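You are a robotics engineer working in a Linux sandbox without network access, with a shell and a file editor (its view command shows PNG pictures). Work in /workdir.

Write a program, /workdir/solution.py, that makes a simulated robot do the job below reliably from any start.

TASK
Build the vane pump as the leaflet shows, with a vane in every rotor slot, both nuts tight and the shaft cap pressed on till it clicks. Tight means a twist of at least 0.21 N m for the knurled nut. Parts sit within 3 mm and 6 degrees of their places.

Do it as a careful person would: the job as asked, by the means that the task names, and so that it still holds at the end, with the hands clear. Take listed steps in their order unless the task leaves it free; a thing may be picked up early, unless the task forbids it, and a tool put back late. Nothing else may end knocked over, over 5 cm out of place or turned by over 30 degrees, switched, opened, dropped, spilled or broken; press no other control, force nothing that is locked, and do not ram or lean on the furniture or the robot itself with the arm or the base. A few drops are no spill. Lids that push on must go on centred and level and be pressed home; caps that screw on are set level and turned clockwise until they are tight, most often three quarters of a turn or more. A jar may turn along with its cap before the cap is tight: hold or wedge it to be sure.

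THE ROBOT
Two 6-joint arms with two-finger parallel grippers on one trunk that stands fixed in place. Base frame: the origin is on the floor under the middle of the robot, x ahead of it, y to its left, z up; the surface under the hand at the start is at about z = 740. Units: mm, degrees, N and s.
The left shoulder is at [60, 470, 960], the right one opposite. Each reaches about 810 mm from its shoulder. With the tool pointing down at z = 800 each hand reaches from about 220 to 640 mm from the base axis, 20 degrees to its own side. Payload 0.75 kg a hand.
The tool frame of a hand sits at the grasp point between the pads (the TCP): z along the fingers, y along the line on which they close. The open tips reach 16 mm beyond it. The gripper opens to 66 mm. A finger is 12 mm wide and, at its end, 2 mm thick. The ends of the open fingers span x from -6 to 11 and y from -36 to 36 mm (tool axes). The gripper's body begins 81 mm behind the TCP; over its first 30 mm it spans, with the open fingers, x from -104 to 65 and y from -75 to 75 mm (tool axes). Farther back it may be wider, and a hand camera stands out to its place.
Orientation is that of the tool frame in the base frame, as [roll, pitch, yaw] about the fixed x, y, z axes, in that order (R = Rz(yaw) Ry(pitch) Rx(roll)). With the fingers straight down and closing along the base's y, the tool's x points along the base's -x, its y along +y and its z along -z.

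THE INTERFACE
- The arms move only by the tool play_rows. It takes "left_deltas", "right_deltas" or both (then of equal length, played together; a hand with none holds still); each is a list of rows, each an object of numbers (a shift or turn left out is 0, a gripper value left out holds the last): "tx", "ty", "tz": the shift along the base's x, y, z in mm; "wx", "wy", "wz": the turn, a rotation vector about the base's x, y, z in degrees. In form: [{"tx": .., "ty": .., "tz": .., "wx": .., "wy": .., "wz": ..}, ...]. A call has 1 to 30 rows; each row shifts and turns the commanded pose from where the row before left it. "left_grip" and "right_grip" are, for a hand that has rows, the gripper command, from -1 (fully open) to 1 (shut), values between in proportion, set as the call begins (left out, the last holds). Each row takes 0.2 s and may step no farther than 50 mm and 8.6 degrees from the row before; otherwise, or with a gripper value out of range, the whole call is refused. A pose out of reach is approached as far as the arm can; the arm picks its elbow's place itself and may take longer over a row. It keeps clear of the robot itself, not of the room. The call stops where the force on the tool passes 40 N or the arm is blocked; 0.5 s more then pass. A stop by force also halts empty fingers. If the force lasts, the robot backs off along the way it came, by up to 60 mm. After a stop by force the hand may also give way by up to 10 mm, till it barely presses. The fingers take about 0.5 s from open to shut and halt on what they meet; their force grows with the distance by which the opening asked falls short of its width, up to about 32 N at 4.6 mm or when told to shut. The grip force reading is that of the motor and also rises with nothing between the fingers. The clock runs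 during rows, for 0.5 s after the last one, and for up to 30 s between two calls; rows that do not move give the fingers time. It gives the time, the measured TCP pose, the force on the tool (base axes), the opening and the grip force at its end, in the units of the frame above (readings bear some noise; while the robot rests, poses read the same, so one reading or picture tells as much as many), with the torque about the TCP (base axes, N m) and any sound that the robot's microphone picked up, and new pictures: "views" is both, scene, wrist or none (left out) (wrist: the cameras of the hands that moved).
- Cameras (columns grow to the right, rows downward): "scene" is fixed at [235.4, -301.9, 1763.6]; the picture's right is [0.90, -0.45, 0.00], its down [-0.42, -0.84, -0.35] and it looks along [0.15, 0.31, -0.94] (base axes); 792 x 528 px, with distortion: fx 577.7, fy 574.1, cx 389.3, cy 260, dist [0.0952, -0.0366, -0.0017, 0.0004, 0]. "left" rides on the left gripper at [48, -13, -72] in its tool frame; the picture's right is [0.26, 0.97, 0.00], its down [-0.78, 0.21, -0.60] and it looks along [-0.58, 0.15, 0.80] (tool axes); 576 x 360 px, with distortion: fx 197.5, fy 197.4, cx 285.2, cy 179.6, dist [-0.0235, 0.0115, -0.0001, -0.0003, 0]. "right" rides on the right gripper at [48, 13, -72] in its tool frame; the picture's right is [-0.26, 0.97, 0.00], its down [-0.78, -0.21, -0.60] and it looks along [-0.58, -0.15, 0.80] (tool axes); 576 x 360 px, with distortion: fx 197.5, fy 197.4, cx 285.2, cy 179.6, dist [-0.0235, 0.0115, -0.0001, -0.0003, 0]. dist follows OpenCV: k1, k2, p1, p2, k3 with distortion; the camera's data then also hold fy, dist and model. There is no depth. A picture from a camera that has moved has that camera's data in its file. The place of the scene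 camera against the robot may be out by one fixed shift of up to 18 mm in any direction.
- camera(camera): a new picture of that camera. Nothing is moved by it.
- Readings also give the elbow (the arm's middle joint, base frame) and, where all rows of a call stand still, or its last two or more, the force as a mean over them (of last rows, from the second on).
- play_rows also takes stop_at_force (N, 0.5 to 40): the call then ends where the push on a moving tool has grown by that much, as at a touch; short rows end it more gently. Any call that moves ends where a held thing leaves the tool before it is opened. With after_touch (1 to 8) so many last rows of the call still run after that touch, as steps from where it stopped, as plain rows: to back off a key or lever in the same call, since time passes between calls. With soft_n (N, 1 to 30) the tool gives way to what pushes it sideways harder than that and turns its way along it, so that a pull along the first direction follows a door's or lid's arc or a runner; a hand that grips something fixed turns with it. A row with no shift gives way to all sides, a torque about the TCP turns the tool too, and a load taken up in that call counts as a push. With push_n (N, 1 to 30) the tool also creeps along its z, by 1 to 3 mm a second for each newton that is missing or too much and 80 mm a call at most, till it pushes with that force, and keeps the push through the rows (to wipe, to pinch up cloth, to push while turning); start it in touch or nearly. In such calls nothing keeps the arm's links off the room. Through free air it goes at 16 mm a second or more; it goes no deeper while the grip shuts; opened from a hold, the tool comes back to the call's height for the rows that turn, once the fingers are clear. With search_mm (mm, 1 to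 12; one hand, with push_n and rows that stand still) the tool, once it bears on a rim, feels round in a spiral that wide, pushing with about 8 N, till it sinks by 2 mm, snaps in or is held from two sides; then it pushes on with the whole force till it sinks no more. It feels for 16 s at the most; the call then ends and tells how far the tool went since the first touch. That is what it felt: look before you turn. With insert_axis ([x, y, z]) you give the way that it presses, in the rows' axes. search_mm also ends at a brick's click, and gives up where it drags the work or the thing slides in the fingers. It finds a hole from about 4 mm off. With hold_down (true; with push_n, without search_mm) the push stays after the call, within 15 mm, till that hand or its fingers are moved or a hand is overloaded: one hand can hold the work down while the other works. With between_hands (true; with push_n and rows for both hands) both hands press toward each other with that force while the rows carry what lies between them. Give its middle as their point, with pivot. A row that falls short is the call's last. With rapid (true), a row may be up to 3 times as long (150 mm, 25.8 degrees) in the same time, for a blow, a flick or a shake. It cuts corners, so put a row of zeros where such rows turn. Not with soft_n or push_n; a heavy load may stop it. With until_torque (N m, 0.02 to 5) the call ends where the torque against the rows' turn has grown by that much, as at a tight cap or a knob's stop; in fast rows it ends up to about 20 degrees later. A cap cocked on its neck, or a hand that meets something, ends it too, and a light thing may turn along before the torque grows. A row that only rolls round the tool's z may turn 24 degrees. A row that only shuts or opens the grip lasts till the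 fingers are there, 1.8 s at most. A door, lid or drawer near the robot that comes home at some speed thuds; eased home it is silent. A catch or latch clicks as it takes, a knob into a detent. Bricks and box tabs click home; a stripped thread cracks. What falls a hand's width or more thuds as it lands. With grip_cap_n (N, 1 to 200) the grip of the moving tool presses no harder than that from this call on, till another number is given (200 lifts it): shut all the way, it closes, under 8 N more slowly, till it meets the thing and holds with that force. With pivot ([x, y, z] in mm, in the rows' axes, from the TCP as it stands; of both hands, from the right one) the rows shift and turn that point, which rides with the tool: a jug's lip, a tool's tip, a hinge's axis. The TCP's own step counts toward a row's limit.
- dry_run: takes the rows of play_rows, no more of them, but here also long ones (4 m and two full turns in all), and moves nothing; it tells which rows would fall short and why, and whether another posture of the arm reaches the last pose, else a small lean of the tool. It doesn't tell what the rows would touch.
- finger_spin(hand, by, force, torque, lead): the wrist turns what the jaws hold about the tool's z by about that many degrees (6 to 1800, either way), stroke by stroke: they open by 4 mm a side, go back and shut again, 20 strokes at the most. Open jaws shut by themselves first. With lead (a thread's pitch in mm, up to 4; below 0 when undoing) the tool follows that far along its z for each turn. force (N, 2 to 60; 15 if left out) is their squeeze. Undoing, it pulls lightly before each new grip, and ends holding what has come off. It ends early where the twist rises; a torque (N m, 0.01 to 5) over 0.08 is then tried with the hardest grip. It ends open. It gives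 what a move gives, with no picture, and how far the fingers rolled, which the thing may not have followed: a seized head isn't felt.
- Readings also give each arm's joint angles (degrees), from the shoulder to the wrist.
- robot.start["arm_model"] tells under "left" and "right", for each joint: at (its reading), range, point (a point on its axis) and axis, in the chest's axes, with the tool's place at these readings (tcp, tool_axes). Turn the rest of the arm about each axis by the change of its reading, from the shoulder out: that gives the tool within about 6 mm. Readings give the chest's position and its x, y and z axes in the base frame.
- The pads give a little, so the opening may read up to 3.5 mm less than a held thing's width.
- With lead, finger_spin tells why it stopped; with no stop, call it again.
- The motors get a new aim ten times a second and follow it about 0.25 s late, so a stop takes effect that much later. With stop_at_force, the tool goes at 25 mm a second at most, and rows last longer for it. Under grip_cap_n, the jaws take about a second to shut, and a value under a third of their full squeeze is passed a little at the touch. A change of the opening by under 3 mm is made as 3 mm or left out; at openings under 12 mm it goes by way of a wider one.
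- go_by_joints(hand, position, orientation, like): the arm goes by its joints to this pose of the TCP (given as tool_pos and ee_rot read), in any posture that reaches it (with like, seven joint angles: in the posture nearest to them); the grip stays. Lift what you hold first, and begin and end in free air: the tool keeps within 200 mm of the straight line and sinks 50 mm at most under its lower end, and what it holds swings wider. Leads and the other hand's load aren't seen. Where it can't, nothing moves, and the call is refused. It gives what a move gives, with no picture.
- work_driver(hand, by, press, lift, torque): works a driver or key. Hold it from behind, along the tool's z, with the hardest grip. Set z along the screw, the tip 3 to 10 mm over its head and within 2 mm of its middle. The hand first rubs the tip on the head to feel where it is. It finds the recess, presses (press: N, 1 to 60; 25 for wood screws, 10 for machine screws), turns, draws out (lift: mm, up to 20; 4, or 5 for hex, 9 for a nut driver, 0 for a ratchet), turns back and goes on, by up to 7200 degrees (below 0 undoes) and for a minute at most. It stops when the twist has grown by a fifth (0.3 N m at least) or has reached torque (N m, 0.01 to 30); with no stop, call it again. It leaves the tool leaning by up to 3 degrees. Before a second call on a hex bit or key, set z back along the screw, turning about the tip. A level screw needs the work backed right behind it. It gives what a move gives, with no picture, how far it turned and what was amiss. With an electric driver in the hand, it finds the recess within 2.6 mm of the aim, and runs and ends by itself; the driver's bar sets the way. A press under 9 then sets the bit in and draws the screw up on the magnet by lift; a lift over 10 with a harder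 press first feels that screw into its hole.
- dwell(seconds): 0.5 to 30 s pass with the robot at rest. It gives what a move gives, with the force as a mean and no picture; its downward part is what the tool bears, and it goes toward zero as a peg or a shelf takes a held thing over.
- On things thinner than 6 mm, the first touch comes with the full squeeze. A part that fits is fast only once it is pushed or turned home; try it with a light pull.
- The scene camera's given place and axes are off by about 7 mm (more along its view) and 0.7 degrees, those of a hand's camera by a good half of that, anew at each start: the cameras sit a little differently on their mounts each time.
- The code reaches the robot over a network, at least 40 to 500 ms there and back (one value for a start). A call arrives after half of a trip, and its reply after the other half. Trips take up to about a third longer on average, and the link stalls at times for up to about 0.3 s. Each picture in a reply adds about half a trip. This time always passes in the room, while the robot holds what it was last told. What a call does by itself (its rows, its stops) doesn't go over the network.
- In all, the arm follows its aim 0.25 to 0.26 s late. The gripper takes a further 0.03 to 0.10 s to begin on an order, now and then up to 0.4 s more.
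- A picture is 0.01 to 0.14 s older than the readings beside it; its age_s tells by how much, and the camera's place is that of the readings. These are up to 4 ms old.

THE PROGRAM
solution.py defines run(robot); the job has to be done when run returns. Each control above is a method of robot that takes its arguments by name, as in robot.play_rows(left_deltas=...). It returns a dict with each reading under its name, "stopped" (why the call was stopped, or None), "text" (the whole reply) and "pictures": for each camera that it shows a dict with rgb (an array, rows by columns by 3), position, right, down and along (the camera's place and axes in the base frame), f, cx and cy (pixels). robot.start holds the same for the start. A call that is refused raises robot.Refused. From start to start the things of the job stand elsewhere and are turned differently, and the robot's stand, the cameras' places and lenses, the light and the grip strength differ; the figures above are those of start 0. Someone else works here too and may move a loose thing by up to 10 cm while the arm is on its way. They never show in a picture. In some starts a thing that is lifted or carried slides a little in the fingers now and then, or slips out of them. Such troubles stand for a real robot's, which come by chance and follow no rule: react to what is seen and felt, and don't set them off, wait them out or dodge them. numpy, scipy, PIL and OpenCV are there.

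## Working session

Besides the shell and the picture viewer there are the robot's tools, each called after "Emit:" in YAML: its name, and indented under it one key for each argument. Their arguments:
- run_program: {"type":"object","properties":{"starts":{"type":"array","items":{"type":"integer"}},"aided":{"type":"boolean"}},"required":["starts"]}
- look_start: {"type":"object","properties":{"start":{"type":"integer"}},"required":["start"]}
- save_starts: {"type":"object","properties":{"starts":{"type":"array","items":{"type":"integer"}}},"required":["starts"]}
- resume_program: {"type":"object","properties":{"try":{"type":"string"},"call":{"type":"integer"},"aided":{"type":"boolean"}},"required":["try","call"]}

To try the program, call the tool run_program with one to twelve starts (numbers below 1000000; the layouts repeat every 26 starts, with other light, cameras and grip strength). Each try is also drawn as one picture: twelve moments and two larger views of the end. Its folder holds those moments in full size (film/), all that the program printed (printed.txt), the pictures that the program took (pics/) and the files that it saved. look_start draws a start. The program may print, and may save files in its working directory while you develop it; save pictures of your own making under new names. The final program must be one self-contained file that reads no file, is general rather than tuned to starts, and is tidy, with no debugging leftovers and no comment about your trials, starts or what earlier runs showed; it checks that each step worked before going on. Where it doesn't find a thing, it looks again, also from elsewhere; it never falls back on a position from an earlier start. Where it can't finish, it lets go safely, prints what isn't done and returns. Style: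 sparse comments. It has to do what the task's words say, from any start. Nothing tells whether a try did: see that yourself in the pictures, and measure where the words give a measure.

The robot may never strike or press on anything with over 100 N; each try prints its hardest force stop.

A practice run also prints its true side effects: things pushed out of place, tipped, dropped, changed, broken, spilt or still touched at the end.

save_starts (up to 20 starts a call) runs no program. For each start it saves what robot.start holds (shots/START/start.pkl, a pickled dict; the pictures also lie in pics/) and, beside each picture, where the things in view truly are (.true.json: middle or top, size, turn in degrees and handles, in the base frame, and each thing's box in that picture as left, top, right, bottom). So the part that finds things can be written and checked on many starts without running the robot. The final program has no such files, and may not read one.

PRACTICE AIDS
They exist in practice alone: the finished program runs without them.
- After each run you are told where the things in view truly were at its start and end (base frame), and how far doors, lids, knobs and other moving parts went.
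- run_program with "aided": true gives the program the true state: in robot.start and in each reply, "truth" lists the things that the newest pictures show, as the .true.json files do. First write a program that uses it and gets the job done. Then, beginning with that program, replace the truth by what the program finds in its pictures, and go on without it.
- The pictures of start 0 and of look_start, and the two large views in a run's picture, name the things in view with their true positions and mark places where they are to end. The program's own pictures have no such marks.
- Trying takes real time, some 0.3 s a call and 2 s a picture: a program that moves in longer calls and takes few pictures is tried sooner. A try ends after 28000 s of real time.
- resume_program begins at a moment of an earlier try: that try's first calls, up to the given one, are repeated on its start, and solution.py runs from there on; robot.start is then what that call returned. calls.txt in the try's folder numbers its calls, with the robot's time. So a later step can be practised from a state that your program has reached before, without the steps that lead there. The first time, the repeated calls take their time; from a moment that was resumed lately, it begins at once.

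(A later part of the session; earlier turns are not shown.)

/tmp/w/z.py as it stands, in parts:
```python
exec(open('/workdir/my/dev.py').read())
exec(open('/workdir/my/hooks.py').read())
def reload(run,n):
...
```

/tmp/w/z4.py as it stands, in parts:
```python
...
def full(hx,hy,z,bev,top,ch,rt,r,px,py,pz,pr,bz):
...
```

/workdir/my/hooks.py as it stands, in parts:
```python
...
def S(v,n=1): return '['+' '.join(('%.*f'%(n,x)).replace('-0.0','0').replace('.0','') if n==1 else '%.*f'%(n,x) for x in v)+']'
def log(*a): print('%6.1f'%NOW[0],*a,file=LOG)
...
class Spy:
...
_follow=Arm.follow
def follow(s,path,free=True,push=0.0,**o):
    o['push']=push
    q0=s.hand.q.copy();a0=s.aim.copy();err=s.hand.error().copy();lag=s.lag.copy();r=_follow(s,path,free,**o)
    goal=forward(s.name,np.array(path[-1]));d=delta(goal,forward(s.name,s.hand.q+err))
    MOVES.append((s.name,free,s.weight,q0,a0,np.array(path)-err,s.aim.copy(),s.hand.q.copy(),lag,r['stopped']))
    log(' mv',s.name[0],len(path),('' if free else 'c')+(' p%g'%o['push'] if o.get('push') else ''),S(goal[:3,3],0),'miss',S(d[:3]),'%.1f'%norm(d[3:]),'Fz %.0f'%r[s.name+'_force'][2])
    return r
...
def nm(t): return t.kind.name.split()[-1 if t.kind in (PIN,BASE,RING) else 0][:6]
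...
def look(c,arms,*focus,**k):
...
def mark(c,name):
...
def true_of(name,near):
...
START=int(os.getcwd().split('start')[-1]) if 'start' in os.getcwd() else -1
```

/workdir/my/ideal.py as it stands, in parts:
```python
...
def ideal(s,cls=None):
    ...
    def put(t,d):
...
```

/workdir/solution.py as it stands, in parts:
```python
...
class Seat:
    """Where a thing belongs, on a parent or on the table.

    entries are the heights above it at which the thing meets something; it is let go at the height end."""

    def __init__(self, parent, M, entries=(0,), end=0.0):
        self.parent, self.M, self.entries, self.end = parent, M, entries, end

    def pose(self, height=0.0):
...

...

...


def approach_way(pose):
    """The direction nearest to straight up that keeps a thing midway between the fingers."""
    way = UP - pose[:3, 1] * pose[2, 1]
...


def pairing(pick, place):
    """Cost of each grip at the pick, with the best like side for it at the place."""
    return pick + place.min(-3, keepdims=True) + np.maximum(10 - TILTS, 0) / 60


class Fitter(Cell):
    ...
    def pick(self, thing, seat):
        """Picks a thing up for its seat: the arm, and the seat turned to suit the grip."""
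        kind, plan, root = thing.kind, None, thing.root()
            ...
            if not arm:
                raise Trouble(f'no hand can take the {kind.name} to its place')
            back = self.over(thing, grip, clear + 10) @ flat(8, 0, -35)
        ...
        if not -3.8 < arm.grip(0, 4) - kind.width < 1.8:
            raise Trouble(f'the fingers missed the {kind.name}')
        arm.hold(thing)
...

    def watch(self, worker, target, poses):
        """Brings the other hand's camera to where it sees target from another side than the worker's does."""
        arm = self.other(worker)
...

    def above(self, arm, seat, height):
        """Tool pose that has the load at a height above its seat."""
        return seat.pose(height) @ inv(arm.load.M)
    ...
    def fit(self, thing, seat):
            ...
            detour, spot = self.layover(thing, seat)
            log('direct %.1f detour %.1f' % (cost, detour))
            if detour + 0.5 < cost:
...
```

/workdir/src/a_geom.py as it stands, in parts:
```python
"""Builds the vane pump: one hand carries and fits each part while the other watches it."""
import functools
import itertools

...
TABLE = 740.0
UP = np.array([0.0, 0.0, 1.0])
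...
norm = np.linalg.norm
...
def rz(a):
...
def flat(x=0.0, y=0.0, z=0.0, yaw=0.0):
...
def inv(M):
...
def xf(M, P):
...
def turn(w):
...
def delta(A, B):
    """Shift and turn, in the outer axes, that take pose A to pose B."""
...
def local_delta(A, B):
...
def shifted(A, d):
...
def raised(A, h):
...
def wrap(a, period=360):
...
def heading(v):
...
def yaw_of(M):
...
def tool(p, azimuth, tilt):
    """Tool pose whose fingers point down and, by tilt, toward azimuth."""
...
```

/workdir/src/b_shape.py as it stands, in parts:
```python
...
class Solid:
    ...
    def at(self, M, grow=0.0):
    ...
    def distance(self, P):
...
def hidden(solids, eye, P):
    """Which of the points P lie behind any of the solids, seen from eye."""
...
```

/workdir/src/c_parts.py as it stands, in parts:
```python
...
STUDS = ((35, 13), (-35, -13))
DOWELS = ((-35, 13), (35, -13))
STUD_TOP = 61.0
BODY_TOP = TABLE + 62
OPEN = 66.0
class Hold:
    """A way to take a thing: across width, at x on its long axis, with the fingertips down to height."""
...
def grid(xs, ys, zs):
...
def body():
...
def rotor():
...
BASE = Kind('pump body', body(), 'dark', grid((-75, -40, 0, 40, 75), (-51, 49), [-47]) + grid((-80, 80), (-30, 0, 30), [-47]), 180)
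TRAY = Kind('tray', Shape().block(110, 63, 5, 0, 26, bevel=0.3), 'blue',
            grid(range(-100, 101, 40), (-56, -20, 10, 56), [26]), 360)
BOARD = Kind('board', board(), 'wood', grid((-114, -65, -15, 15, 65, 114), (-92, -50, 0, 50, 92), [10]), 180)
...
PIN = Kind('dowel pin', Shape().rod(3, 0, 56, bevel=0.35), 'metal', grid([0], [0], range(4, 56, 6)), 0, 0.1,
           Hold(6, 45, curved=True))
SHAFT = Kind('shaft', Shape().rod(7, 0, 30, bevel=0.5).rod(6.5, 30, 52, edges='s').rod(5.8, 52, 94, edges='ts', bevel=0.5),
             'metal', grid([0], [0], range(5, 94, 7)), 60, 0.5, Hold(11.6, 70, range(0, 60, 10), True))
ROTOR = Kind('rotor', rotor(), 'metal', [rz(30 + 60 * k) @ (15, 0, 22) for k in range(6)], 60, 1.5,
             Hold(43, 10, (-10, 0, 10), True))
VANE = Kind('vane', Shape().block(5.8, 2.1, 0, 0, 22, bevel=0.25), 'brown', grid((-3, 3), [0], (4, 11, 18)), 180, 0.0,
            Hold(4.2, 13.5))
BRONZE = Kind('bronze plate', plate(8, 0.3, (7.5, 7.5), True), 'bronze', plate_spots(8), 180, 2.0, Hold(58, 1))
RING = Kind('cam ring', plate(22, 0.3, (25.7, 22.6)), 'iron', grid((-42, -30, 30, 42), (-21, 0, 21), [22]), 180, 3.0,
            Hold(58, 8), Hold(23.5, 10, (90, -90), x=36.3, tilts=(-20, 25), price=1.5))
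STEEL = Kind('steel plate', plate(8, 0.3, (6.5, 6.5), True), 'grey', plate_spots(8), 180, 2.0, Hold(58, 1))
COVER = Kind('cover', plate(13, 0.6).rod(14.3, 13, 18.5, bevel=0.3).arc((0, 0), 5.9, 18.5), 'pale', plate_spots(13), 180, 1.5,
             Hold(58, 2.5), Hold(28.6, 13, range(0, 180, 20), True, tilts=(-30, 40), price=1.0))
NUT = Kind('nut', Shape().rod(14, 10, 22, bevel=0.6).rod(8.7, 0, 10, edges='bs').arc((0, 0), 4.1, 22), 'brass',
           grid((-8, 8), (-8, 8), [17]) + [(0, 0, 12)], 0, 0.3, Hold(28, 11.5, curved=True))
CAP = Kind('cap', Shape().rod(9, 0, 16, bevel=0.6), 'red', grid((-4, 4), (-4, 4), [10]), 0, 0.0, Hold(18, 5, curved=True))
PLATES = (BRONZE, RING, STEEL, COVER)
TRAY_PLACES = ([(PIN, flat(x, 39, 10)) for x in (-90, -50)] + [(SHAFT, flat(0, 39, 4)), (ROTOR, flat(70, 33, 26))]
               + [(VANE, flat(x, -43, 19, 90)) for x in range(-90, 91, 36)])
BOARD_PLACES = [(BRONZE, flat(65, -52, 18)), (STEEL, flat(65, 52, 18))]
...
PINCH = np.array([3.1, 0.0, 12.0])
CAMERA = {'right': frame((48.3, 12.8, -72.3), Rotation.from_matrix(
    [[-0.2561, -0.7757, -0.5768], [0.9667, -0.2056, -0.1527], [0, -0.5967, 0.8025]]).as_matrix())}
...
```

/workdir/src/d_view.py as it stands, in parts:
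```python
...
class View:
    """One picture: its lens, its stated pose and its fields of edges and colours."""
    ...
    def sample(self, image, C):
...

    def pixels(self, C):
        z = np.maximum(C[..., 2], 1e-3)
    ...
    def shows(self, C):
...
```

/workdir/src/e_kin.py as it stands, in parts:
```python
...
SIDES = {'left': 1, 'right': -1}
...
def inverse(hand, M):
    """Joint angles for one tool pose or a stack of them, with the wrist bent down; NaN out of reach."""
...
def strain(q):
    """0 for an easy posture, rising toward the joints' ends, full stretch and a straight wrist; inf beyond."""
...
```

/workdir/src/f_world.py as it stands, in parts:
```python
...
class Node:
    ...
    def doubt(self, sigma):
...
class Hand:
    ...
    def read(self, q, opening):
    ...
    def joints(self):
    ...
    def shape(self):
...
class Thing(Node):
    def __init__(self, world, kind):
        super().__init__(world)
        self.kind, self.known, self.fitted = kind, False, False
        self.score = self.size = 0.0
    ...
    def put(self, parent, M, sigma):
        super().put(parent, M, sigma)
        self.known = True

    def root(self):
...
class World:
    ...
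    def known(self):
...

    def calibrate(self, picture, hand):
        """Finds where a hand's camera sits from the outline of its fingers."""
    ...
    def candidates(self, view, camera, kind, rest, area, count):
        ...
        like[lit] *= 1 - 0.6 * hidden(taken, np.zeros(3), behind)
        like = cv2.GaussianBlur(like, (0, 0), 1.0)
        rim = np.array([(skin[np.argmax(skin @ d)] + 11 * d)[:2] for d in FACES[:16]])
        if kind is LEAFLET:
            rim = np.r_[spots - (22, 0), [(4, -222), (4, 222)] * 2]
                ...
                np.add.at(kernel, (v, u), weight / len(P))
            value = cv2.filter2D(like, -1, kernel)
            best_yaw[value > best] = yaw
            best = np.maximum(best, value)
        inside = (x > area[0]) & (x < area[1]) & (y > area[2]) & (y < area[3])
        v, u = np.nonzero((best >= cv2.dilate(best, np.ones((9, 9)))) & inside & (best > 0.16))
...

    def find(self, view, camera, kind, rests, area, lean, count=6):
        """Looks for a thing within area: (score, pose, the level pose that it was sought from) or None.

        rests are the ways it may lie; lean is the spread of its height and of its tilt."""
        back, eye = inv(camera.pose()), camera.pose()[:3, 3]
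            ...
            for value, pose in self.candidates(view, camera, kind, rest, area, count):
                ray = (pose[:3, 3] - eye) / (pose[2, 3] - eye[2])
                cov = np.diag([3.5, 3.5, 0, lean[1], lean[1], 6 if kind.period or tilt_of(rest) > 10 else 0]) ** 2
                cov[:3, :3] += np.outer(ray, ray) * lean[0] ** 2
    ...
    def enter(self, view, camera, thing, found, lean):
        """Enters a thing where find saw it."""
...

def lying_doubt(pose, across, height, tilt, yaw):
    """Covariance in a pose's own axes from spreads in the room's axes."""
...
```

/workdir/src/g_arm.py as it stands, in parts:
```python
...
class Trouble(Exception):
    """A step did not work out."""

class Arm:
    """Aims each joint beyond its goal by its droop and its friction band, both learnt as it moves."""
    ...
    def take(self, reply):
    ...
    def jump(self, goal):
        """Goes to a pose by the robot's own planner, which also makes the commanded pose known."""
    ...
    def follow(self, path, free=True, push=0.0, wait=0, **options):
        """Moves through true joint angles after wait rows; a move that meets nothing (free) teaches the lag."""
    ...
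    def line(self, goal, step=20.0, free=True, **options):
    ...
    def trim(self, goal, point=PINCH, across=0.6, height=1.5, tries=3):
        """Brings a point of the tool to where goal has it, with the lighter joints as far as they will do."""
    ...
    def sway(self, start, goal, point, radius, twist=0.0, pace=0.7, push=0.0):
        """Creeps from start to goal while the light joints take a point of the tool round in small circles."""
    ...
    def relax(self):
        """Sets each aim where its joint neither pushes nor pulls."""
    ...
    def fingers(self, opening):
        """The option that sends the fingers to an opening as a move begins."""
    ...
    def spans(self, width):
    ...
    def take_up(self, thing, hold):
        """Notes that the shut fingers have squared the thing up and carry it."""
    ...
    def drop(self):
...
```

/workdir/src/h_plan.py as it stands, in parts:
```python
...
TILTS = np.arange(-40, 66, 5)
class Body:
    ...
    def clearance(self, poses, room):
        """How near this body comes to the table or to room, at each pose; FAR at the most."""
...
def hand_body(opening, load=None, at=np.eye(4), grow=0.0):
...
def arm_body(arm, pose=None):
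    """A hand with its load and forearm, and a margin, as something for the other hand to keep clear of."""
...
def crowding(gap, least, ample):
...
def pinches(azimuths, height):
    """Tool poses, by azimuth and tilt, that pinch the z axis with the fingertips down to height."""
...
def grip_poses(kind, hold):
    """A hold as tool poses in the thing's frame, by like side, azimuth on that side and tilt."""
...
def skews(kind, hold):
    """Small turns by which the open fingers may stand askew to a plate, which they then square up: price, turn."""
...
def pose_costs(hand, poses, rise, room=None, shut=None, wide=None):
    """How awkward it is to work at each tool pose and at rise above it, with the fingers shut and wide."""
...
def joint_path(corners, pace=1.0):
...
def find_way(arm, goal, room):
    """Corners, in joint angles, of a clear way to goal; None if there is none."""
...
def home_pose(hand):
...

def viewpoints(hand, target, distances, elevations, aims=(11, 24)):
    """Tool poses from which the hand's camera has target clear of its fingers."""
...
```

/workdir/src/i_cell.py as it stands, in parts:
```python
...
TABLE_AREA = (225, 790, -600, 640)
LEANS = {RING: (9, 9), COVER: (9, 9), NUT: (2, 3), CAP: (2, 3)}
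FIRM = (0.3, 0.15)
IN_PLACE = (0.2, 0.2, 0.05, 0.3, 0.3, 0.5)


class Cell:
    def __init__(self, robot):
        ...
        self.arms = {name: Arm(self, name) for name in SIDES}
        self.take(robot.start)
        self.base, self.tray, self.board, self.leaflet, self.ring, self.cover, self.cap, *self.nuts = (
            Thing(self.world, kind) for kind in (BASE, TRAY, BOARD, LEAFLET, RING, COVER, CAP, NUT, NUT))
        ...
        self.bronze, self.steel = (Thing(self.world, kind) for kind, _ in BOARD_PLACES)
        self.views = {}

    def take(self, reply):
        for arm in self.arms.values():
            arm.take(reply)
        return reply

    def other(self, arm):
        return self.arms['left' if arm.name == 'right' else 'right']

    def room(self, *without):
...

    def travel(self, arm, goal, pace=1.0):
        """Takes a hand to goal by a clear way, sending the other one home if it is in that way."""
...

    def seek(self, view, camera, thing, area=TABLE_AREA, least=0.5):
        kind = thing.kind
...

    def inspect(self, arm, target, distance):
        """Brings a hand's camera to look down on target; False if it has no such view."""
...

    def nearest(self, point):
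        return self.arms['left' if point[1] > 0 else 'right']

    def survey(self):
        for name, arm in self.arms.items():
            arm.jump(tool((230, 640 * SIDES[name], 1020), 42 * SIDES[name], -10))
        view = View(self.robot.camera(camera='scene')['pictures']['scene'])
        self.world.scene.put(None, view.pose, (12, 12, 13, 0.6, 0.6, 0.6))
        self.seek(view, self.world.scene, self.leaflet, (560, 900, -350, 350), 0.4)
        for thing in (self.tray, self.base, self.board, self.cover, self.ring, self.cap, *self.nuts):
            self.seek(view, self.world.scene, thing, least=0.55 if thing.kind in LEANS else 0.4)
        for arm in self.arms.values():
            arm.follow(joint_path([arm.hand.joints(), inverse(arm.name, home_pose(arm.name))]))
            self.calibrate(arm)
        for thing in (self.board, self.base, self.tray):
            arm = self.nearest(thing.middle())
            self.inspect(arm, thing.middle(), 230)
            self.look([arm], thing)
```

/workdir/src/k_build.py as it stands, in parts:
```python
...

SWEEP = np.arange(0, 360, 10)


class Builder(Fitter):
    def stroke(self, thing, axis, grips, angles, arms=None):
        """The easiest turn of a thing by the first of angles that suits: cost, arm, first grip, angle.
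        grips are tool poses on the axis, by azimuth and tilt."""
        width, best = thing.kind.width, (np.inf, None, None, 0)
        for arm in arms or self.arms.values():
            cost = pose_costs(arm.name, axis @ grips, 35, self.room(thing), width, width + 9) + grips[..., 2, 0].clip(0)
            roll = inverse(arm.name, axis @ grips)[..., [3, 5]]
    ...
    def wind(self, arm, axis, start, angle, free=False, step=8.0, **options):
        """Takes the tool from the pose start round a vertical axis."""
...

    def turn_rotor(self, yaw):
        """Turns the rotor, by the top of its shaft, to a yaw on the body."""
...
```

```bash
cd /workdir; python - <<'E'
s=open('src/c_parts.py').read()
s=s.replace("Hold(23.5, 10, (90, -90), x=36.3, tilts=(-20, 25), price=1.5)","Hold(24, 12, (90, -90), x=36, tilts=(-15, 20), price=1.5)")
open('src/c_parts.py','w').write(s)
s=open('src/a_geom.py').read()
s=s.replace("import functools\n","import collections\nimport functools\n")
open('src/a_geom.py','w').write(s)

s=open('src/f_world.py').read()
s=s.replace('''            value = cv2.filter2D(like, -1, kernel)
''','''            value = cv2.filter2D(like, -1, kernel)
            if kind is BRONZE:
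                value = 0.4 * value + outline_match(ground, xf(flat(yaw=yaw), kind.shape.P), kind.shape.D @ rz(yaw).T, step, n)
''')
s=s.replace('''        like = cv2.GaussianBlur(like, (0, 0), 1.0)
''','''        like = cv2.GaussianBlur(like, (0, 0), 1.0)
        ground = view.ground_edges(xf(inv(camera.pose()), points)) if kind is BRONZE else None
''')
s=s.replace('''    def find(self, view, camera, kind, rests, area, lean, count=6):
        """Looks for a thing within area: (score, pose, the level pose that it was sought from) or None.

        rests are the ways it may lie; lean is the spread of its height and of its tilt."""''','''    def find(self, view, camera, kind, rests, area, lean, likely, count=6):
        """Looks for a thing within area: (score, pose, the level pose that it was sought from) or None.

        rests are the ways it may lie, lean is the spread of its height and tilt, likely tells where it can be."""''')
s=s.replace('''                ray = (pose[:3, 3] - eye) / (pose[2, 3] - eye[2])
''','''                if not likely(pose):
                    continue
                ray = (pose[:3, 3] - eye) / (pose[2, 3] - eye[2])
''')
s=s.replace('''def lying_doubt(''','''def outline_match(field, P, D, step, n):
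    """How well the top edges of the samples P, D lie on a field of edge directions, for each shift."""
    top = P[:, 2] > P[:, 2].max() - 1
    kernel = np.zeros((2 * n + 1, 2 * n + 1, 2), np.float32)
    (u, v), (dx, dy) = (P[top, :2] / step + n + 0.5).astype(int).T, D[top, :2].T
    np.add.at(kernel, (v, u), np.c_[dy * dy - dx * dx, -2 * dx * dy] / top.sum())
    return 2 * sum(cv2.filter2D(field[..., k], -1, kernel[..., k]) for k in (0, 1))


def lying_doubt(''')
open('src/f_world.py','w').write(s)

s=open('src/d_view.py').read()
s=s.replace('''    def pixels(self, C):''','''    def ground_edges(self, C):
        """The field of edge directions in the axes of a grid of points C."""
        uv = self.pixels(C)
        e = self.sample(cv2.GaussianBlur(self.field, (0, 0), 1.0), C) * self.shows(C)[..., None]
        half = np.arctan2(e[..., 1], e[..., 0]) / 2
        nx, ny = ((np.gradient(uv, axis=k) * np.stack([np.cos(half), np.sin(half)], -1)).sum(-1) for k in (1, 0))
        out = np.dstack([nx * nx - ny * ny, 2 * nx * ny]) * (norm(e, axis=-1) / (nx * nx + ny * ny + 1e-9))[..., None]
        return cv2.GaussianBlur(out.astype(np.float32), (0, 0), 0.7)

    def pixels(self, C):''')
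open('src/d_view.py','w').write(s)

s=open('src/i_cell.py').read()
s=s.replace("LEANS = {RING: (9, 9), COVER: (9, 9), NUT: (2, 3), CAP: (2, 3)}","LEANS = {**dict.fromkeys(PLATES, (9, 9)), **dict.fromkeys((NUT, CAP, ROTOR), (2, 3))}")
s=s.replace("        self.views = {}\n","        self.views = {}\n").replace("        self.take(robot.start)\n","        self.clicked = False\n        self.take(robot.start)\n")
s=s.replace('''            arm.take(reply)
        return reply
''','''            arm.take(reply)
        heard = ' '.join(line for line in reply.get('text', '').split('\\n') if line.startswith('heard'))
        self.clicked |= 'snap' in heard or 'click' in heard
        return reply
''')
a=s.index("    def travel(");b=s.index("    def calibrate(")
s=s[:a]+'''    def go(self, arm, goal):
        """Takes a hand to goal by a clear way, if there is one."""
        other = arm_body(self.other(arm))
        free = hand_body(max(arm.hand.opening, arm.asked), arm.load).clearance(goal[None], other)[0] > 2
        corners = find_way(arm, goal, self.room() + other) if free else None
        if corners is None:
            return False
        arm.follow(joint_path(corners))
        if norm(delta(arm.pose(), goal)[:3]) > 30:
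            raise Trouble(f'the {arm.name} hand was held up on its way')
        return True

    def go_home(self, arm):
        return self.go(arm, home_pose(arm.name))

    def travel(self, arm, goal):
        """Takes a hand to goal, sending the other one home if it is in the way."""
        if not self.go(arm, goal) and not (self.go_home(self.other(arm)) and self.go(arm, goal)):
            raise Trouble(f'the {arm.name} hand finds no clear way')

    def make_room(self, arm, poses):
        other = self.other(arm)
        if hand_body(OPEN, arm.load).clearance(np.array(poses), arm_body(other)).min() < 2:
            self.go_home(other)

'''+s[b:]
a=s.index("    def seek(");b=s.index("    def inspect(")
s=s[:a]+'''    def ground(self, point):
        """The height of what lies uppermost at a point of the table."""
        column = np.r_[point[:2], 0] + np.outer(TABLE + np.arange(125), UP)
        inside = np.min([s.distance(column) for s in self.room().solids], 0) < 0.1
        return column[inside, 2].max(initial=TABLE)

    def seek(self, view, camera, thing, area=TABLE_AREA, least=0.5, levels=(0,)):
        """Looks for a thing that stands at one of the levels above the table, and enters it."""
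        kind, lean = thing.kind, LEANS.get(thing.kind, FIRM)
        thing.known = False
        twins = [t.middle() for t in self.world.known() if t.kind is kind]

        def likely(pose):
            middle = xf(pose, kind.middle)
            if any(norm((middle - twin)[:2]) < kind.high[0] + 6 for twin in twins):
                return False
            return len(levels) == 1 or abs(self.ground(middle) - xf(pose, kind.shape.skin)[:, 2].min()) < 4

        levels = [BODY_TOP - TABLE] if kind is BASE else [7] if kind in PLATES else levels
        found = self.world.find(view, camera, kind, [flat(z=TABLE + z) for z in levels], area, lean, likely)
        if not found or found[0] < least:
            return False
        if kind in (BASE, BOARD, TRAY) and yaw_of(found[1]) > 0:
            found = (found[0], found[1] @ flat(yaw=180), found[2] @ flat(yaw=180))
        self.world.enter(view, camera, thing, found, lean)
        contents = {TRAY: zip(self.pins + [self.shaft, self.rotor] + self.vanes, TRAY_PLACES),
                    BOARD: zip((self.bronze, self.steel), BOARD_PLACES)}
        for part, (_, M) in contents.get(kind, ()):
            if not part.seen:
                part.put(thing, M, IN_PLACE)
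        return True

'''+s[b:]
a=s.index("    def nearest(")
s=s[:a]+'''    def nearest(self, point):
        return self.arms['left' if point[1] > 0 else 'right']

    def look_at(self, point, distance, *focus):
        """Looks down on a point with the nearer hand that can, and returns that hand."""
        for arm in self.nearest(point), self.other(self.nearest(point)):
            if not arm.load and self.inspect(arm, point, distance):
                self.look([arm], *focus)
                return arm
        return None

    def borne_out(self, thing):
        """Looks at a thing from near, and forgets it if it is not there."""
        thing.doubt(lying_doubt(thing.pose(), 3, 0, 0, 0))
        thing.known = bool(self.look_at(thing.middle(), 150, thing)) and thing.score > 0.48
        return thing.known

    def overview(self):
        """The scene camera's picture, with both arms out of its way."""
        for name, arm in self.arms.items():
            self.go(arm, aside_pose(name))
        return View(self.robot.camera(camera='scene')['pictures']['scene'])

    def seek_about(self, thing, point, distance):
        arm = self.look_at(point, distance)
        area = (max(point[0] - 150, TABLE_AREA[0]), point[0] + 150, point[1] - 150, point[1] + 150)
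        return bool(arm) and self.seek(self.views[arm], arm.hand.camera, thing, area, 0.45, LEVELS) and self.borne_out(thing)

    def locate(self, thing):
        """Finds a thing anew: round about where it was, then from the scene camera, then all over the table."""
        holder, last = thing.parent, [xf(thing.pose(), thing.kind.middle)] if thing.seen else []
        if thing.known and holder in (self.tray, self.board):
            self.look_at(last[0], 220, holder)
            if holder.score < 0.4:
                self.locate(holder)
                self.look_at(thing.middle(), 180, thing)
            if thing.score > 0.48:
                return
        thing.known = False
        if any(self.seek_about(thing, point * (1, 1, 0) + UP * (TABLE + 20), d) for point in last for d in (200, 270)):
            return
        if self.seek(self.overview(), self.world.scene, thing, least=0.4, levels=LEVELS) and self.borne_out(thing):
            return
        places = np.array(grid((350, 560), range(-450, 500, 225), [TABLE + 10]))
        for point in sorted(places, key=lambda p: norm(p - last[0]) if last else 0):
            if self.seek_about(thing, point, 210):
                return
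        raise Lost(f'the {thing.kind.name} is nowhere to be seen')

    def survey(self):
        for name, arm in self.arms.items():
            arm.jump(aside_pose(name))
        view = View(self.robot.camera(camera='scene')['pictures']['scene'])
        self.world.scene.put(None, view.pose, (12, 12, 13, 0.6, 0.6, 0.6))
        self.seek(view, self.world.scene, self.leaflet, (560, 900, -350, 350), 0.4)
        for thing in (self.tray, self.base, self.board, self.cover, self.ring, self.cap, *self.nuts):
            self.seek(view, self.world.scene, thing, least=0.55 if thing.kind in LEANS else 0.4)
        for arm in self.arms.values():
            arm.follow(joint_path([arm.hand.joints(), inverse(arm.name, home_pose(arm.name))]))
            self.calibrate(arm)
        for thing in (self.board, self.base, self.tray):
            if thing.known:
                self.look_at(thing.middle(), 230, thing)
            if not thing.known or thing.score < 0.4:
                self.locate(thing)


'''
s=s.replace("FIRM = (0.3, 0.15)\n","FIRM = (0.3, 0.15)\nLEVELS = (0, 10, 15, 18, 26)\n")
open('src/i_cell.py','w').write(s)

s=open('src/h_plan.py').read()
s=s.replace('''def viewpoints(''','''def aside_pose(hand):
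    return tool((230, 640 * SIDES[hand], 1020), 42 * SIDES[hand], -10)


def viewpoints(''')
open('src/h_plan.py','w').write(s)
s=open('src/g_arm.py').read()
s=s.replace('''class Arm:''','''class Lost(Trouble):
    """A thing cannot be found."""


class Arm:''')
open('src/g_arm.py','w').write(s)
s=open('src/f_world.py').read()
s=s.replace("self.kind, self.known, self.fitted = kind, False, False","self.kind, self.known, self.seen = kind, False, False")
s=s.replace("        self.known = True\n","        self.known = self.seen = True\n")
open('src/f_world.py','w').write(s)
E
cat > src/j_hands.py <<'E'
# ---------------------------------------------------------------- picking and fitting

Plan = collections.namedtuple('Plan', 'cost arm hold grip seat', defaults=(np.inf, None, None, None, None))
EASY = 1.3


class Seat:
    """Where a thing belongs, on a parent or on the table.

    entries are the heights above it at which the thing meets something; it is let go at the height end."""

    def __init__(self, parent, M, entries=(0,), end=0.0):
        self.parent, self.M, self.entries, self.end = parent, M, entries, end

    def pose(self, height=0.0):
        return (self.parent.pose() if self.parent else np.eye(4)) @ raised(self.M, height)

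    def turned(self, M):
        return Seat(self.parent, self.M @ M, self.entries, self.end)

    def offset(self, thing):
        return local_delta(self.pose(), thing.pose())


def approach_way(pose):
    """The direction nearest to straight up that keeps a thing midway between the fingers."""
    way = UP - pose[:3, 1] * pose[2, 1]
    return way / norm(way)


def pairing(pick, place, hold):
    """Cost of each grip at the pick, with the best like side for it at the place."""
    barred = np.where((TILTS < hold.tilts[0]) | (TILTS > hold.tilts[1]), np.inf, 0)
    return pick + place.min(-3, keepdims=True) + np.maximum(10 - TILTS, 0) / 60 + barred + hold.price


class Fitter(Cell):
    def pick_costs(self, arm, thing, pose, hold):
        """Costs by skew, like side, azimuth and tilt."""
        grips, room = grip_poses(thing.kind, hold), self.room(thing)
        return np.array([price + pose_costs(arm.name, pose @ skew @ grips, 45, room, hold.width, hold.wide)
                         for price, skew in skews(thing.kind, hold)])

    def place_costs(self, arm, thing, seat, hold):
        return pose_costs(arm.name, seat.pose(seat.end) @ grip_poses(thing.kind, hold), seat.entries[0] - seat.end + 28,
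                          self.room(thing), hold.width - 1, hold.loose)

    def plan(self, thing, seat, pose=None, former=Plan()):
        """How a thing is best taken from pose to its seat, which is turned to suit the grip."""
        kind, best = thing.kind, Plan()
        for arm, hold in itertools.product(self.arms.values(), kind.holds[:1 if seat.parent else None]):
            place = self.place_costs(arm, thing, seat, hold)
            if place.min() + hold.price >= best.cost + 0.3:
                continue
            cost = pairing(self.pick_costs(arm, thing, thing.pose() if pose is None else pose, hold), place, hold)
            grips = grip_poses(kind, hold)
            askew = np.array([skew @ grips for _, skew in skews(kind, hold)])
            if former.arm is arm:
                cost -= 0.3 * (np.abs(askew - former.grip).max((-2, -1)) < 1e-6)
            i = np.unravel_index(cost.argmin(), cost.shape)
            if cost[i] < best.cost:
                side = place[:, i[2], i[3]].argmin()
                best = Plan(cost[i], arm, hold, askew[i], seat.turned(grips[side, i[2], i[3]] @ inv(grips[i[1:]])))
        return best

    def free_spots(self, thing):
        """Poses for a thing on free parts of the table, and how cramped each is."""
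        points = np.array(grid(range(280, 601, 40), range(-400, 401, 40), [TABLE]), float)
        gaps = np.min([s.distance(points + UP * 8) for s in self.room(thing).solids], 0) - thing.kind.high[0]
        yaws = range(0, thing.kind.period or 1, 20)
        return (np.array([flat(*p, yaw) for p in points[gaps > 22] for yaw in yaws]),
                np.repeat(crowding(gaps[gaps > 22], 22, 110), len(yaws)))

    def layover(self, thing, seat):
        """The cost of changing the grip at a free spot of the table, and that spot."""
        kind = thing.kind
        spots, cramped = self.free_spots(thing)
        legs = np.full((2, len(spots)), np.inf)
        for arm, hold in itertools.product(self.arms.values(), kind.holds):
            there = pose_costs(arm.name, spots[:, None, None, None] @ grip_poses(kind, hold), 45)
            pick = self.pick_costs(arm, thing, thing.pose(), hold).min(0)
            legs[0] = np.minimum(legs[0], pairing(pick, there, hold).min((1, 2, 3)))
            if hold is kind.holds[0]:
                legs[1] = np.minimum(legs[1], pairing(there, self.place_costs(arm, thing, seat, hold), hold).min((1, 2, 3)))
        hoped, best = legs.sum(0), (np.inf, None)
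        for i in np.argsort(hoped + 0.7 * cramped + norm(spots[:, :3, 3] - thing.middle(), axis=1) / 2000)[:90:3]:
            if hoped[i] < best[0] - 0.25:
                spot = Seat(None, spots[i])
                best = min(best, (self.plan(thing, spot).cost + self.plan(thing, seat, spots[i]).cost, spot), key=lambda b: b[0])
        return best

    def over(self, thing, grip, height):
        pose = thing.pose() @ grip
        return shifted(pose, approach_way(pose) * height)

    def confirm(self, arm, thing):
        self.look([arm], thing)
        if thing.score < 0.38:
            raise Trouble(f'the {thing.kind.name} is not where it was')

    def pick(self, thing, seat):
        """Picks a thing up for its seat: the arm, and the seat turned to suit the grip."""
        kind, plan, root = thing.kind, Plan(), thing.root()
        for _ in range(4):
            former, plan = plan, self.plan(thing, seat, former=plan)
            _, arm, hold, grip, turned = plan
            if not arm:
                raise Trouble(f'no hand can take the {kind.name} to its place')
            clear = kind.height - hold.height + 6
            back = self.over(thing, grip, clear + 10) @ flat(8, 0, -35)
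            if former.arm is arm and norm(delta(arm.pose(), back)) < 25:
                break
            self.travel(arm, back)
            if root is not self.base:
                root.doubt(lying_doubt(root.pose(), 3, *LEANS.get(root.kind, (0, 0)), 1.5 * bool(root.kind.period)) / 2)
            self.confirm(arm, thing)
        self.make_room(arm, [self.over(thing, grip, h) for h in (0, 40)])
        arm.line(self.over(thing, grip, clear), 10, wait=1, **arm.fingers(hold.wide))
        self.confirm(arm, thing)
        arm.trim(self.over(thing, grip, clear), across=1.5, height=4, tries=2)
        arm.line(self.over(thing, grip, 1.5), 6)
        self.look([arm], thing)
        arm.trim(self.over(thing, grip, 0.5), across=1.3, height=1.5)
        arm.grip(0, 4)
        if not arm.spans(hold.width):
            arm.grip(hold.wide)
            raise Trouble(f'the fingers missed the {kind.name}')
        arm.take_up(thing, hold)
        self.look([arm])
        arm.line(raised(arm.pose(), 40), 8)
        self.see_load([arm])
        return arm, turned

    def see_load(self, eyes, *focus, jolt=1.0):
        """Looks, and checks that the first of the hands still has its load."""
        arm = eyes[0]
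        if not arm.spans(arm.hold.width):
            raise Trouble(f'the {arm.load.kind.name} has slipped from the fingers')
        self.look(eyes, *focus, jolt=jolt)

    def fetch(self, thing, seat):
        """Gets a thing into a hand for its seat, by way of the table where one grip will not do."""
        if not thing.known or self.plan(thing, seat).cost > EASY and thing.root() is thing and not self.borne_out(thing):
            self.locate(thing)
        cost = self.plan(thing, seat).cost
        if cost > EASY and thing.kind not in (PIN, SHAFT):
            detour, spot = self.layover(thing, seat)
            log('direct %.1f detour %.1f' % (cost, detour))
            if detour + (1.5 if thing.kind is VANE else 0.6) < cost:
                self.set_down(*self.pick(thing, spot))
        return self.pick(thing, seat)

    def watch(self, worker, target, poses):
        """Brings the other hand's camera to where it sees target from another side than the worker's does."""
        arm = self.other(worker)
        views = np.r_[arm.pose()[None], viewpoints(arm.name, target, (135, 175, 230), (12, 25, 40, 55))]
        eyes = views[:, :3, 3] + views[:, :3, :3] @ CAMERA[arm.name][:3, 3]
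        rays = (eyes - target) / norm(eyes - target, axis=1)[:, None]
        own = xf(poses[0], CAMERA[worker.name][:3, 3]) - target
        q = inverse(arm.name, views)
        cost = (strain(q) + 1.5 * (rays[:, :2] @ own[:2] / norm(own[:2])) ** 2 + norm(eyes - target, axis=1) / 150
                + 0.8 * (rays[:, 2] - 0.45) ** 2 + np.nan_to_num(np.abs(q - arm.hand.joints())).max(1) / 500)
        C = xf(inv(arm.hand.camera.pose()), target)
        cost[0] += -0.25 if abs(C[0]) < 0.7 * C[2] and -0.6 * C[2] < C[1] < 0.15 * C[2] else np.inf
        busy = sum((arm_body(worker, pose) for pose in poses), self.room())
        screens = hand_body(worker.hand.opening, None, poses[0]).solids + self.room().solids
        r = min(worker.load.kind.high[0], 20) if worker.load else 10
        marks = target + np.array(grid((-r, r), (-r, r), (3, 15)))
        order = np.argsort(cost)[:min((cost < np.inf).sum(), 150)]
        if len(order):
            cost[order] += 2 * crowding(hand_body(arm.hand.opening).clearance(views[order], busy), 8, 25)
            cost[order] += [2 * hidden(screens, eyes[i], marks).mean() for i in order]
        for i in sorted(order, key=lambda i: cost[i])[:4]:
            if cost[i] < np.inf and (i == 0 or self.go(arm, views[i])):
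                return [worker, arm]
        self.make_room(worker, poses)
        return [worker]

    def above(self, arm, seat, height):
        """Tool pose that has the load at a height above its seat."""
        return seat.pose(height) @ inv(arm.load.M)

    def aim_at(self, seat, height, eyes):
        arm = eyes[0]
        for _ in range(3):
            off = seat.offset(arm.load)
            if norm(off[:2]) < 0.7 and norm(off[3:]) < 1.3 and abs(off[2] - height) < 2:
                break
            arm.trim(self.above(arm, seat, height), arm.load.M[:3, 3], 0.7, 2, 2)
            self.see_load(eyes, self.base)

    def line_up(self, arm, seat, later=()):
        """Brings the load to above where it enters, and returns its hand and the one that watches."""
        entry = seat.entries[0]
        self.travel(arm, self.above(arm, seat, entry + 28))
        self.see_load([arm], self.base)
        poses = [self.above(arm, seat, h) for h in (entry + 3, seat.end, entry + 40)]
        eyes = self.watch(arm, seat.pose(entry)[:3, 3], poses + list(later))
        self.see_load(eyes, self.base)
        for height, step in ((11, 8), (4, 3)):
            arm.line(self.above(arm, seat, entry + height), step)
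            self.see_load(eyes, self.base)
        self.aim_at(seat, entry + 3, eyes)
        return eyes

    def lower(self, seat, eyes):
        """Works the load down to where it is let go, backing off wherever it catches."""
        arm, stalls, tries = eyes[0], 0, 0
        thing = arm.load
        off = seat.offset(thing)
        while off[2] > seat.end + 1:
            height = off[2]
            ahead = max([e for e in seat.entries if e < height + 4], default=-np.inf)
            step = 4.5 if height < ahead + 4 else min(max(height - ahead - 2, 4.5), 14)
            arm.sway(self.above(arm, seat, height), self.above(arm, seat, max(height - step, seat.end - 2)), thing.M[:3, 3],
                     0.8 + 0.5 * stalls, 0.6 * stalls * bool(thing.kind.period), step / 6.5)
            self.see_load(eyes, self.base, jolt=3)
            off = seat.offset(thing)
            log('   off', S(off))
            stalls = stalls + 1 if height - off[2] < 1.2 else 0
            perched = norm(off[:2]) > 1.2 and any(abs(off[2] - e) < 2 for e in seat.entries)
            if stalls and off[2] < seat.end + 2.8 and not perched and norm(off[3:5]) < 3:
                break
            if stalls > (0 if perched else 2) or norm(off[3:5]) > 3:
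                stalls, tries = 0, tries + 1
                if tries > 8:
                    raise Trouble(f'the {thing.kind.name} does not go in')
                arm.line(self.above(arm, seat, off[2] + 5), 3, free=False)
                self.see_load(eyes, self.base, jolt=3)
                self.aim_at(seat, off[2] + 4, eyes)
                off = seat.offset(thing)

    def release(self, arm, opening):
        arm.drop()
        arm.relax()
        arm.grip(opening)

    def let_go(self, seat, eyes):
        """Leaves the load on its seat, and checks that it is there."""
        arm = eyes[0]
        thing, hold = arm.load, arm.hold
        self.release(arm, hold.loose)
        thing.put(seat.parent, seat.M, (0.3, 0.3, 1.5, 0.7, 0.7, 1.5 * bool(thing.kind.period)))
        arm.line(raised(arm.pose(), thing.kind.height - hold.height + 25), 8)
        self.look(eyes, self.base, thing)
        off = seat.offset(thing)
        log('   seated', S(off), '%.2f' % thing.score)
        if thing.score < 0.35 or abs(off[2]) > 2.8 or norm(off[3:5]) > 2.5:
            raise Trouble(f'the {thing.kind.name} is not on its seat')
        thing.put(seat.parent, seat.M @ flat(yaw=off[5]), (0.2, 0.2, 0.2, 0.2, 0.2, 0.7 * bool(thing.kind.period)))

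    def set_down(self, arm, spot):
        thing, hold = arm.load, arm.hold
        self.make_room(arm, [self.above(arm, spot, 0)])
        self.travel(arm, self.above(arm, spot, 35))
        self.see_load([arm])
        for height in (8, 3, -2, -4):
            arm.line(self.above(arm, spot, height), 4, free=height > 5)
            if height < 0 and spot.offset(thing)[2] > height + 3:
                break
        pose = thing.pose()
        self.release(arm, hold.wide)
        thing.put(None, flat(*pose[:2, 3], TABLE, yaw_of(pose)), (3, 3, *FIRM, FIRM[1], 3 * bool(thing.kind.period)))
        arm.line(raised(arm.pose(), thing.kind.height + 25), 8)
        self.confirm(arm, thing)

    def fit(self, thing, seat):
        arm, seat = self.fetch(thing, seat)
        eyes = self.line_up(arm, seat)
        self.lower(seat, eyes)
        self.let_go(seat, eyes)

    def recover(self, thing):
        """Frees the hands after trouble with a thing, and finds out where it is."""
        for arm in self.arms.values():
            if arm.load and not arm.spans(arm.hold.width):
                thing.put(None, thing.pose(), np.zeros(6))
                thing.known = False
                arm.drop()
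            elif arm.load:
                raise Lost(f'the {thing.kind.name} is still in the hand')
        self.locate(thing)


E
python - <<'E'
s=open('/workdir/src/k_build.py').read()
a=s.index("    def turn_rotor(")
s=s[:a]+'''    def take_hold(self, thing, axis, grip, angle, arm, width):
        """Brings the open fingers round a thing that is to be turned, and returns the hands that watch."""
        self.travel(arm, raised(axis.pose() @ grip, 26))
        eyes = self.watch(arm, xf(axis.pose() @ grip, PINCH), [axis.pose() @ flat(yaw=angle * k) @ grip for k in (0.5, 0, 1)])
        self.look([arm], self.base)
        arm.line(axis.pose() @ grip, 7, wait=2, **arm.fingers(width + 14))
        self.look([arm], self.base)
        arm.trim(axis.pose() @ grip, across=1.3, height=2)
        return eyes

    def turn_rotor(self, yaw):
        """Turns the rotor, by the top of its shaft, to a yaw on the body."""
        def missing():
            return wrap(yaw - yaw_of(self.rotor.M))

        axis, width = Seat(self.base, flat()), SHAFT.holds[0].width
        _, arm, grip, angle = self.stroke(self.shaft, axis.pose(), pinches(SWEEP, 60), [missing() + 5 * np.sign(missing())])
        if not arm:
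            raise Trouble('no hand can turn the shaft')
        eyes = self.take_hold(self.shaft, axis, grip, angle, arm, width)
        arm.grip(0, 4)
        for _ in range(4 * arm.spans(width)):
            start = arm.pose()
            self.wind(arm, axis.pose(), start, missing())
            for part in (self.rotor, self.shaft):
                part.M = part.M @ flat(yaw=delta(start, arm.pose())[5])
            self.rotor.doubt((0.1, 0.1, 0, 0, 0, 4))
            self.look(eyes, self.base)
            log('   rotor', S([yaw_of(self.rotor.M), yaw_of(self.shaft.M), missing()]), '%.2f' % self.rotor.score, true_of('slotted rotor', self.rotor.middle()))
            if abs(missing()) < 2.5:
                break
        self.release(arm, width + 12)
        arm.line(raised(arm.pose(), 30), 8)
        if abs(missing()) > 5:
            raise Trouble('the rotor has not turned as far as it should')

    def slot(self, k):
        return Seat(self.rotor, flat(yaw=60 * k) @ flat(16.3), (22,), 13)

    def fit_vane(self, vane):
        """Fits a vane at the handiest slot, after turning an empty slot to that side."""
        costs = [self.place_costs(self.nearest(self.tray.middle() - (0, 200, 0)), vane, self.slot(k), VANE.holds[0]).min() for k in range(6)]
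        filled = [round(heading(v.M[:3, 3]) / 60) % 6 for v in self.vanes if v.parent is self.rotor and v is not vane]
        handy = int(np.argmin(costs))
        empty = min(set(range(6)) - set(filled), key=lambda k: abs(wrap(handy - k - 0.1, 6)))
        if empty != handy:
            self.turn_rotor(60 * (round(yaw_of(self.rotor.M) / 60) + handy - empty))
        self.fit(vane, self.slot(empty))

    def start_nut(self, nut, stud):
        """Sets a nut on the tip of its stud and gives it the first turn."""
        arm, seat = self.fetch(nut, Seat(self.base, flat(*stud, STUD_TOP - 2), (2,), -1))
        _, _, grip, angle = self.stroke(nut, seat.pose(), np.array([[flat(yaw=a) @ inv(nut.M)] for a in SWEEP]), STROKES, [arm])
        if angle:
            seat = seat.turned(grip @ nut.M)
        eyes = self.line_up(arm, seat, [seat.pose() @ flat(yaw=angle * k) @ inv(nut.M) for k in (0.5, 1)])
        self.lower(seat, eyes)
        self.wind(arm, seat.pose(), self.above(arm, seat, 0), angle, push=2)
        self.let_go(seat, eyes)

    def tighten(self, nut):
        """Runs a nut down its stud, stroke by stroke, until it is tight."""
        axis, hold = Seat(self.base, flat(*nut.M[:2, 3])), NUT.holds[0]
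        grips = pinches(SWEEP, hold.height + 0.5)
        _, arm, grip, angle = self.stroke(nut, axis.pose(NUT_SEAT), grips, STROKES)
        if not arm:
            raise Trouble('no hand can turn the nut')
        log('stroke', arm.name, angle)
        eyes = self.take_hold(nut, axis, raised(grip, nut.M[2, 3]), angle, arm, hold.width)
        turned = tight = 0
        for k in range(int(4200 / -angle)):
            start = axis.pose(nut.M[2, 3]) @ grip
            reply = self.wind(arm, axis.pose(), start, angle, push=2.0 * (turned < 300), wait=3, **arm.fingers(0))
            turned -= angle
            mz = reply[arm.name + '_moment'][2]
            log('   NUT', k, 'z %.1f' % nut.M[2, 3], 'o %.1f' % arm.hand.opening, 'short %.1f' % delta(axis.pose() @ flat(yaw=angle) @ grip, arm.pose())[5], S(reply[arm.name + '_moment'], 2), S(reply[arm.name + '_force'], 0), true_of('knurled nut', nut.middle()))
            nut.M[2, 3] = max(nut.M[2, 3] + PITCH * angle / 360, NUT_SEAT)
            tight += mz > 0.3
            if tight > 1:
                break
            self.wind(arm, axis.pose(), axis.pose(nut.M[2, 3]) @ flat(yaw=angle) @ grip, -angle, True, wait=3, **arm.fingers(hold.width + 14))
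            if k % 4 == 1 or nut.M[2, 3] < NUT_SEAT + 1.5:
                nut.doubt((0.1, 0.1, 0.7, 0.2, 0.2, 0))
                self.look(eyes[:1 + (k % 4 == 1)], self.base)
                log('      seen %.1f' % nut.M[2, 3], '%.2f' % nut.score, true_of('knurled nut', nut.middle()))
        self.release(arm, hold.width + 14)
        arm.line(raised(arm.pose(), 40), 8)
        self.look(eyes, self.base)

    def fit_cap(self, cap):
        """Sets the cap on the shaft and presses it down till it clicks."""
        arm, seat = self.fetch(cap, Seat(self.base, flat(z=CAP_SEAT), (10,), 4))
        eyes = self.line_up(arm, seat)
        self.clicked = False
        self.lower(seat, eyes)
        for push in (5, 9, 13, 17, 22, 27):
            if self.clicked:
                break
            arm.line(self.above(arm, seat, 0), 2, free=False, push=push)
            self.see_load(eyes, self.base, jolt=3)
            log('   CAP', push, S(seat.offset(cap)))
        self.let_go(seat, eyes)
        if not self.clicked:
            raise Trouble('the cap has not clicked')

    def steps(self):
        """The leaflet's steps: what each is called, its part, and what does it."""
        def fit(thing, z, entries, end=0):
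            return f'the {thing.kind.name}', thing, lambda: self.fit(thing, Seat(self.base, flat(z=z), entries, end))

        def fit_pin(k):
            near, seat = (Seat(self.base, flat(*DOWELS[i], -12), (12,), 6) for i in (1, k))
            if self.plan(self.pins[k], seat).cost > EASY and not k and self.pins[k].parent is not self.base:
                self.fit(self.pins[k], near)
            self.fit(self.pins[k], seat)

        def fit_nut(nut, stud):
            if nut.parent is not self.base:
                self.start_nut(nut, stud)
            self.tighten(nut)

        return ([(f'dowel pin {k + 1}', self.pins[k], functools.partial(fit_pin, k)) for k in (0, 1)]
                + [fit(self.bronze, 0, (61, 44)), fit(self.shaft, -22, (30, 22), 4), fit(self.rotor, 8, (64, 22)),
                   fit(self.ring, 8, (53, 36, 22))]
                + [(f'vane {k + 1}', v, functools.partial(self.fit_vane, v)) for k, v in enumerate(self.vanes)]
                + [fit(self.steel, 30, (42, 31, 14)), fit(self.cover, 38, (34, 23, 6))]
                + [(f'nut {k + 1}', n, functools.partial(fit_nut, n, STUDS[k])) for k, n in enumerate(self.nuts)]
                + [('the cap', self.cap, functools.partial(self.fit_cap, self.cap))])

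    def do(self, name, thing, step):
        for tries_left in range(4, -1, -1):
            try:
                return step()
            except Trouble as trouble:
                print(f'{name}: {trouble}')
                if not tries_left or isinstance(trouble, Lost):
                    raise
                self.recover(thing)


'''
s=s.replace("SWEEP = np.arange(0, 360, 10)\n","SWEEP = np.arange(0, 360, 10)\nSTROKES = range(-150, -20, 20)\nNUT_SEAT, CAP_SEAT, PITCH = 51.0, 62.0, 1.25\n")
s=s.replace("width, best = thing.kind.width, (np.inf, None, None, 0)","width, best = thing.kind.holds[0].width, (np.inf, None, None, 0)").replace("width, width + 9)","width, width + 14)")
open('/workdir/src/k_build.py','w').write(s)
s=open('/workdir/my/hooks.py').read()
s=s.replace("def follow(s,path,free=True,push=0.0,**o):","def follow(s,path,free=True,push=0.0,**o):")
s+='''
def print(*a,**k):
    import builtins
    if START<0 or 'file' in k: return builtins.print(*a,**k)
    log('PRINT',*a)
'''
open('/workdir/my/hooks.py','w').write(s)
E
cat > my/x4.py <<'E'
def todo(c,names=None,first=0):
    for i,(name,thing,step) in enumerate(c.steps()):
        if i>=first and (names is None or i in names): c.do(name,thing,step);mark(c,'s%02d'%i)
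PLAN={0:[2,5,12,13,14],12:[2,5,12,13,14],13:[2,5,13],1:[0,2,5],9:[2,3,4,5,6,7,8],6:[2,3,4,5,11,10,9]}
def run(robot):
    c=Builder(Spy(robot))
    try:
        c.survey();mark(c,'survey');todo(c,PLAN.get(START))
    except Exception: log(traceback.format_exc())
    mark(c,'end')
E
cat > /tmp/w/pl.py <<'E'
exec(open('/tmp/w/z.py').read());exec(open('/workdir/my/ideal.py').read())
for s in map(int,sys.argv[1:]):
  c=ideal(s,Builder);o='%2d '%s;B=c.base;t0=time.time()
  for t,seat in ((c.pins[0],Seat(B,flat(*DOWELS[0],-12),(12,),6)),(c.pins[1],Seat(B,flat(*DOWELS[1],-12),(12,),6)),(c.bronze,Seat(B,flat(),(61.5,44))),(c.shaft,Seat(B,flat(z=-22),(30,22))),(c.rotor,Seat(B,flat(z=8),(64,22))),(c.ring,Seat(B,flat(z=8),(53.5,36,22))),*[(v,Seat(B,flat(yaw=-60)@flat(16.3,0,8),(22,),13)) for v in c.vanes[::5]],(c.steel,Seat(B,flat(z=30),(42,31.5,14))),(c.cover,Seat(B,flat(z=38),(34,23.5,6))),*[(n,Seat(B,flat(*st,59),(2,),-1)) for n,st in zip(c.nuts,STUDS) if n.known]):
    p=c.plan(t,seat)
    if p.cost>EASY:
        o+='%s %.1f'%(nm(t)[:2],p.cost)
        if t.kind not in (PIN,SHAFT):
            d,spot=c.layover(t,seat);o+=' (%.1f %s)'%(d,S(spot.M[:2,3],0) if spot else '')
        o+=' | '
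    t.put(c.base,seat.M,IN_PLACE)
  print(o,'%.0fs'%(time.time()-t0),flush=True)
E
cd /tmp/w; (python pl.py $(seq 0 2 25) > a.txt & python pl.py $(seq 1 2 25) > b.txt; wait; sort -n a.txt b.txt)
```

```text
 0  4s
 1  5s
 2 va inf (inf ) |  4s
 3 co inf (1.5 [280 120]) |  4s
 4 br inf (0.7 [280 0]) | st 3.3 (1.8 [320 120]) | co 1.9 (0.4 [280 160]) |  6s
 5  5s
 6 pi 1.4 | va inf (0.5 [360 -80]) |  4s
 7 br 2.2 (0.7 [320 -40]) | ri 2.4 (0.7 [280 -40]) | st 1.5 (0.7 [320 -40]) |  4s
 8  4s
 9  4s
10 br 2.1 (0.3 [280 80]) | ri 2.0 (0.4 [280 80]) |  6s
11  5s
12 br 1.9 (0.4 [280 -80]) | st 2.1 (1.5 [280 80]) |  6s
13 ri inf (inf ) |  3s
14 pi inf | ro 2.8 (0.1 [400 -80]) | va 1.7 (0.6 [360 -120]) |  4s
15  4s
16  4s
17 va inf (inf ) |  2s
18  5s
19  4s
20 ri 1.6 (0.4 [280 -120]) | st 1.3 (0.4 [280 -120]) | co inf (0.1 [280 -80]) |  7s
21  3s
22  3s
23 nu inf (inf ) |  4s
24  3s
25  3s
```

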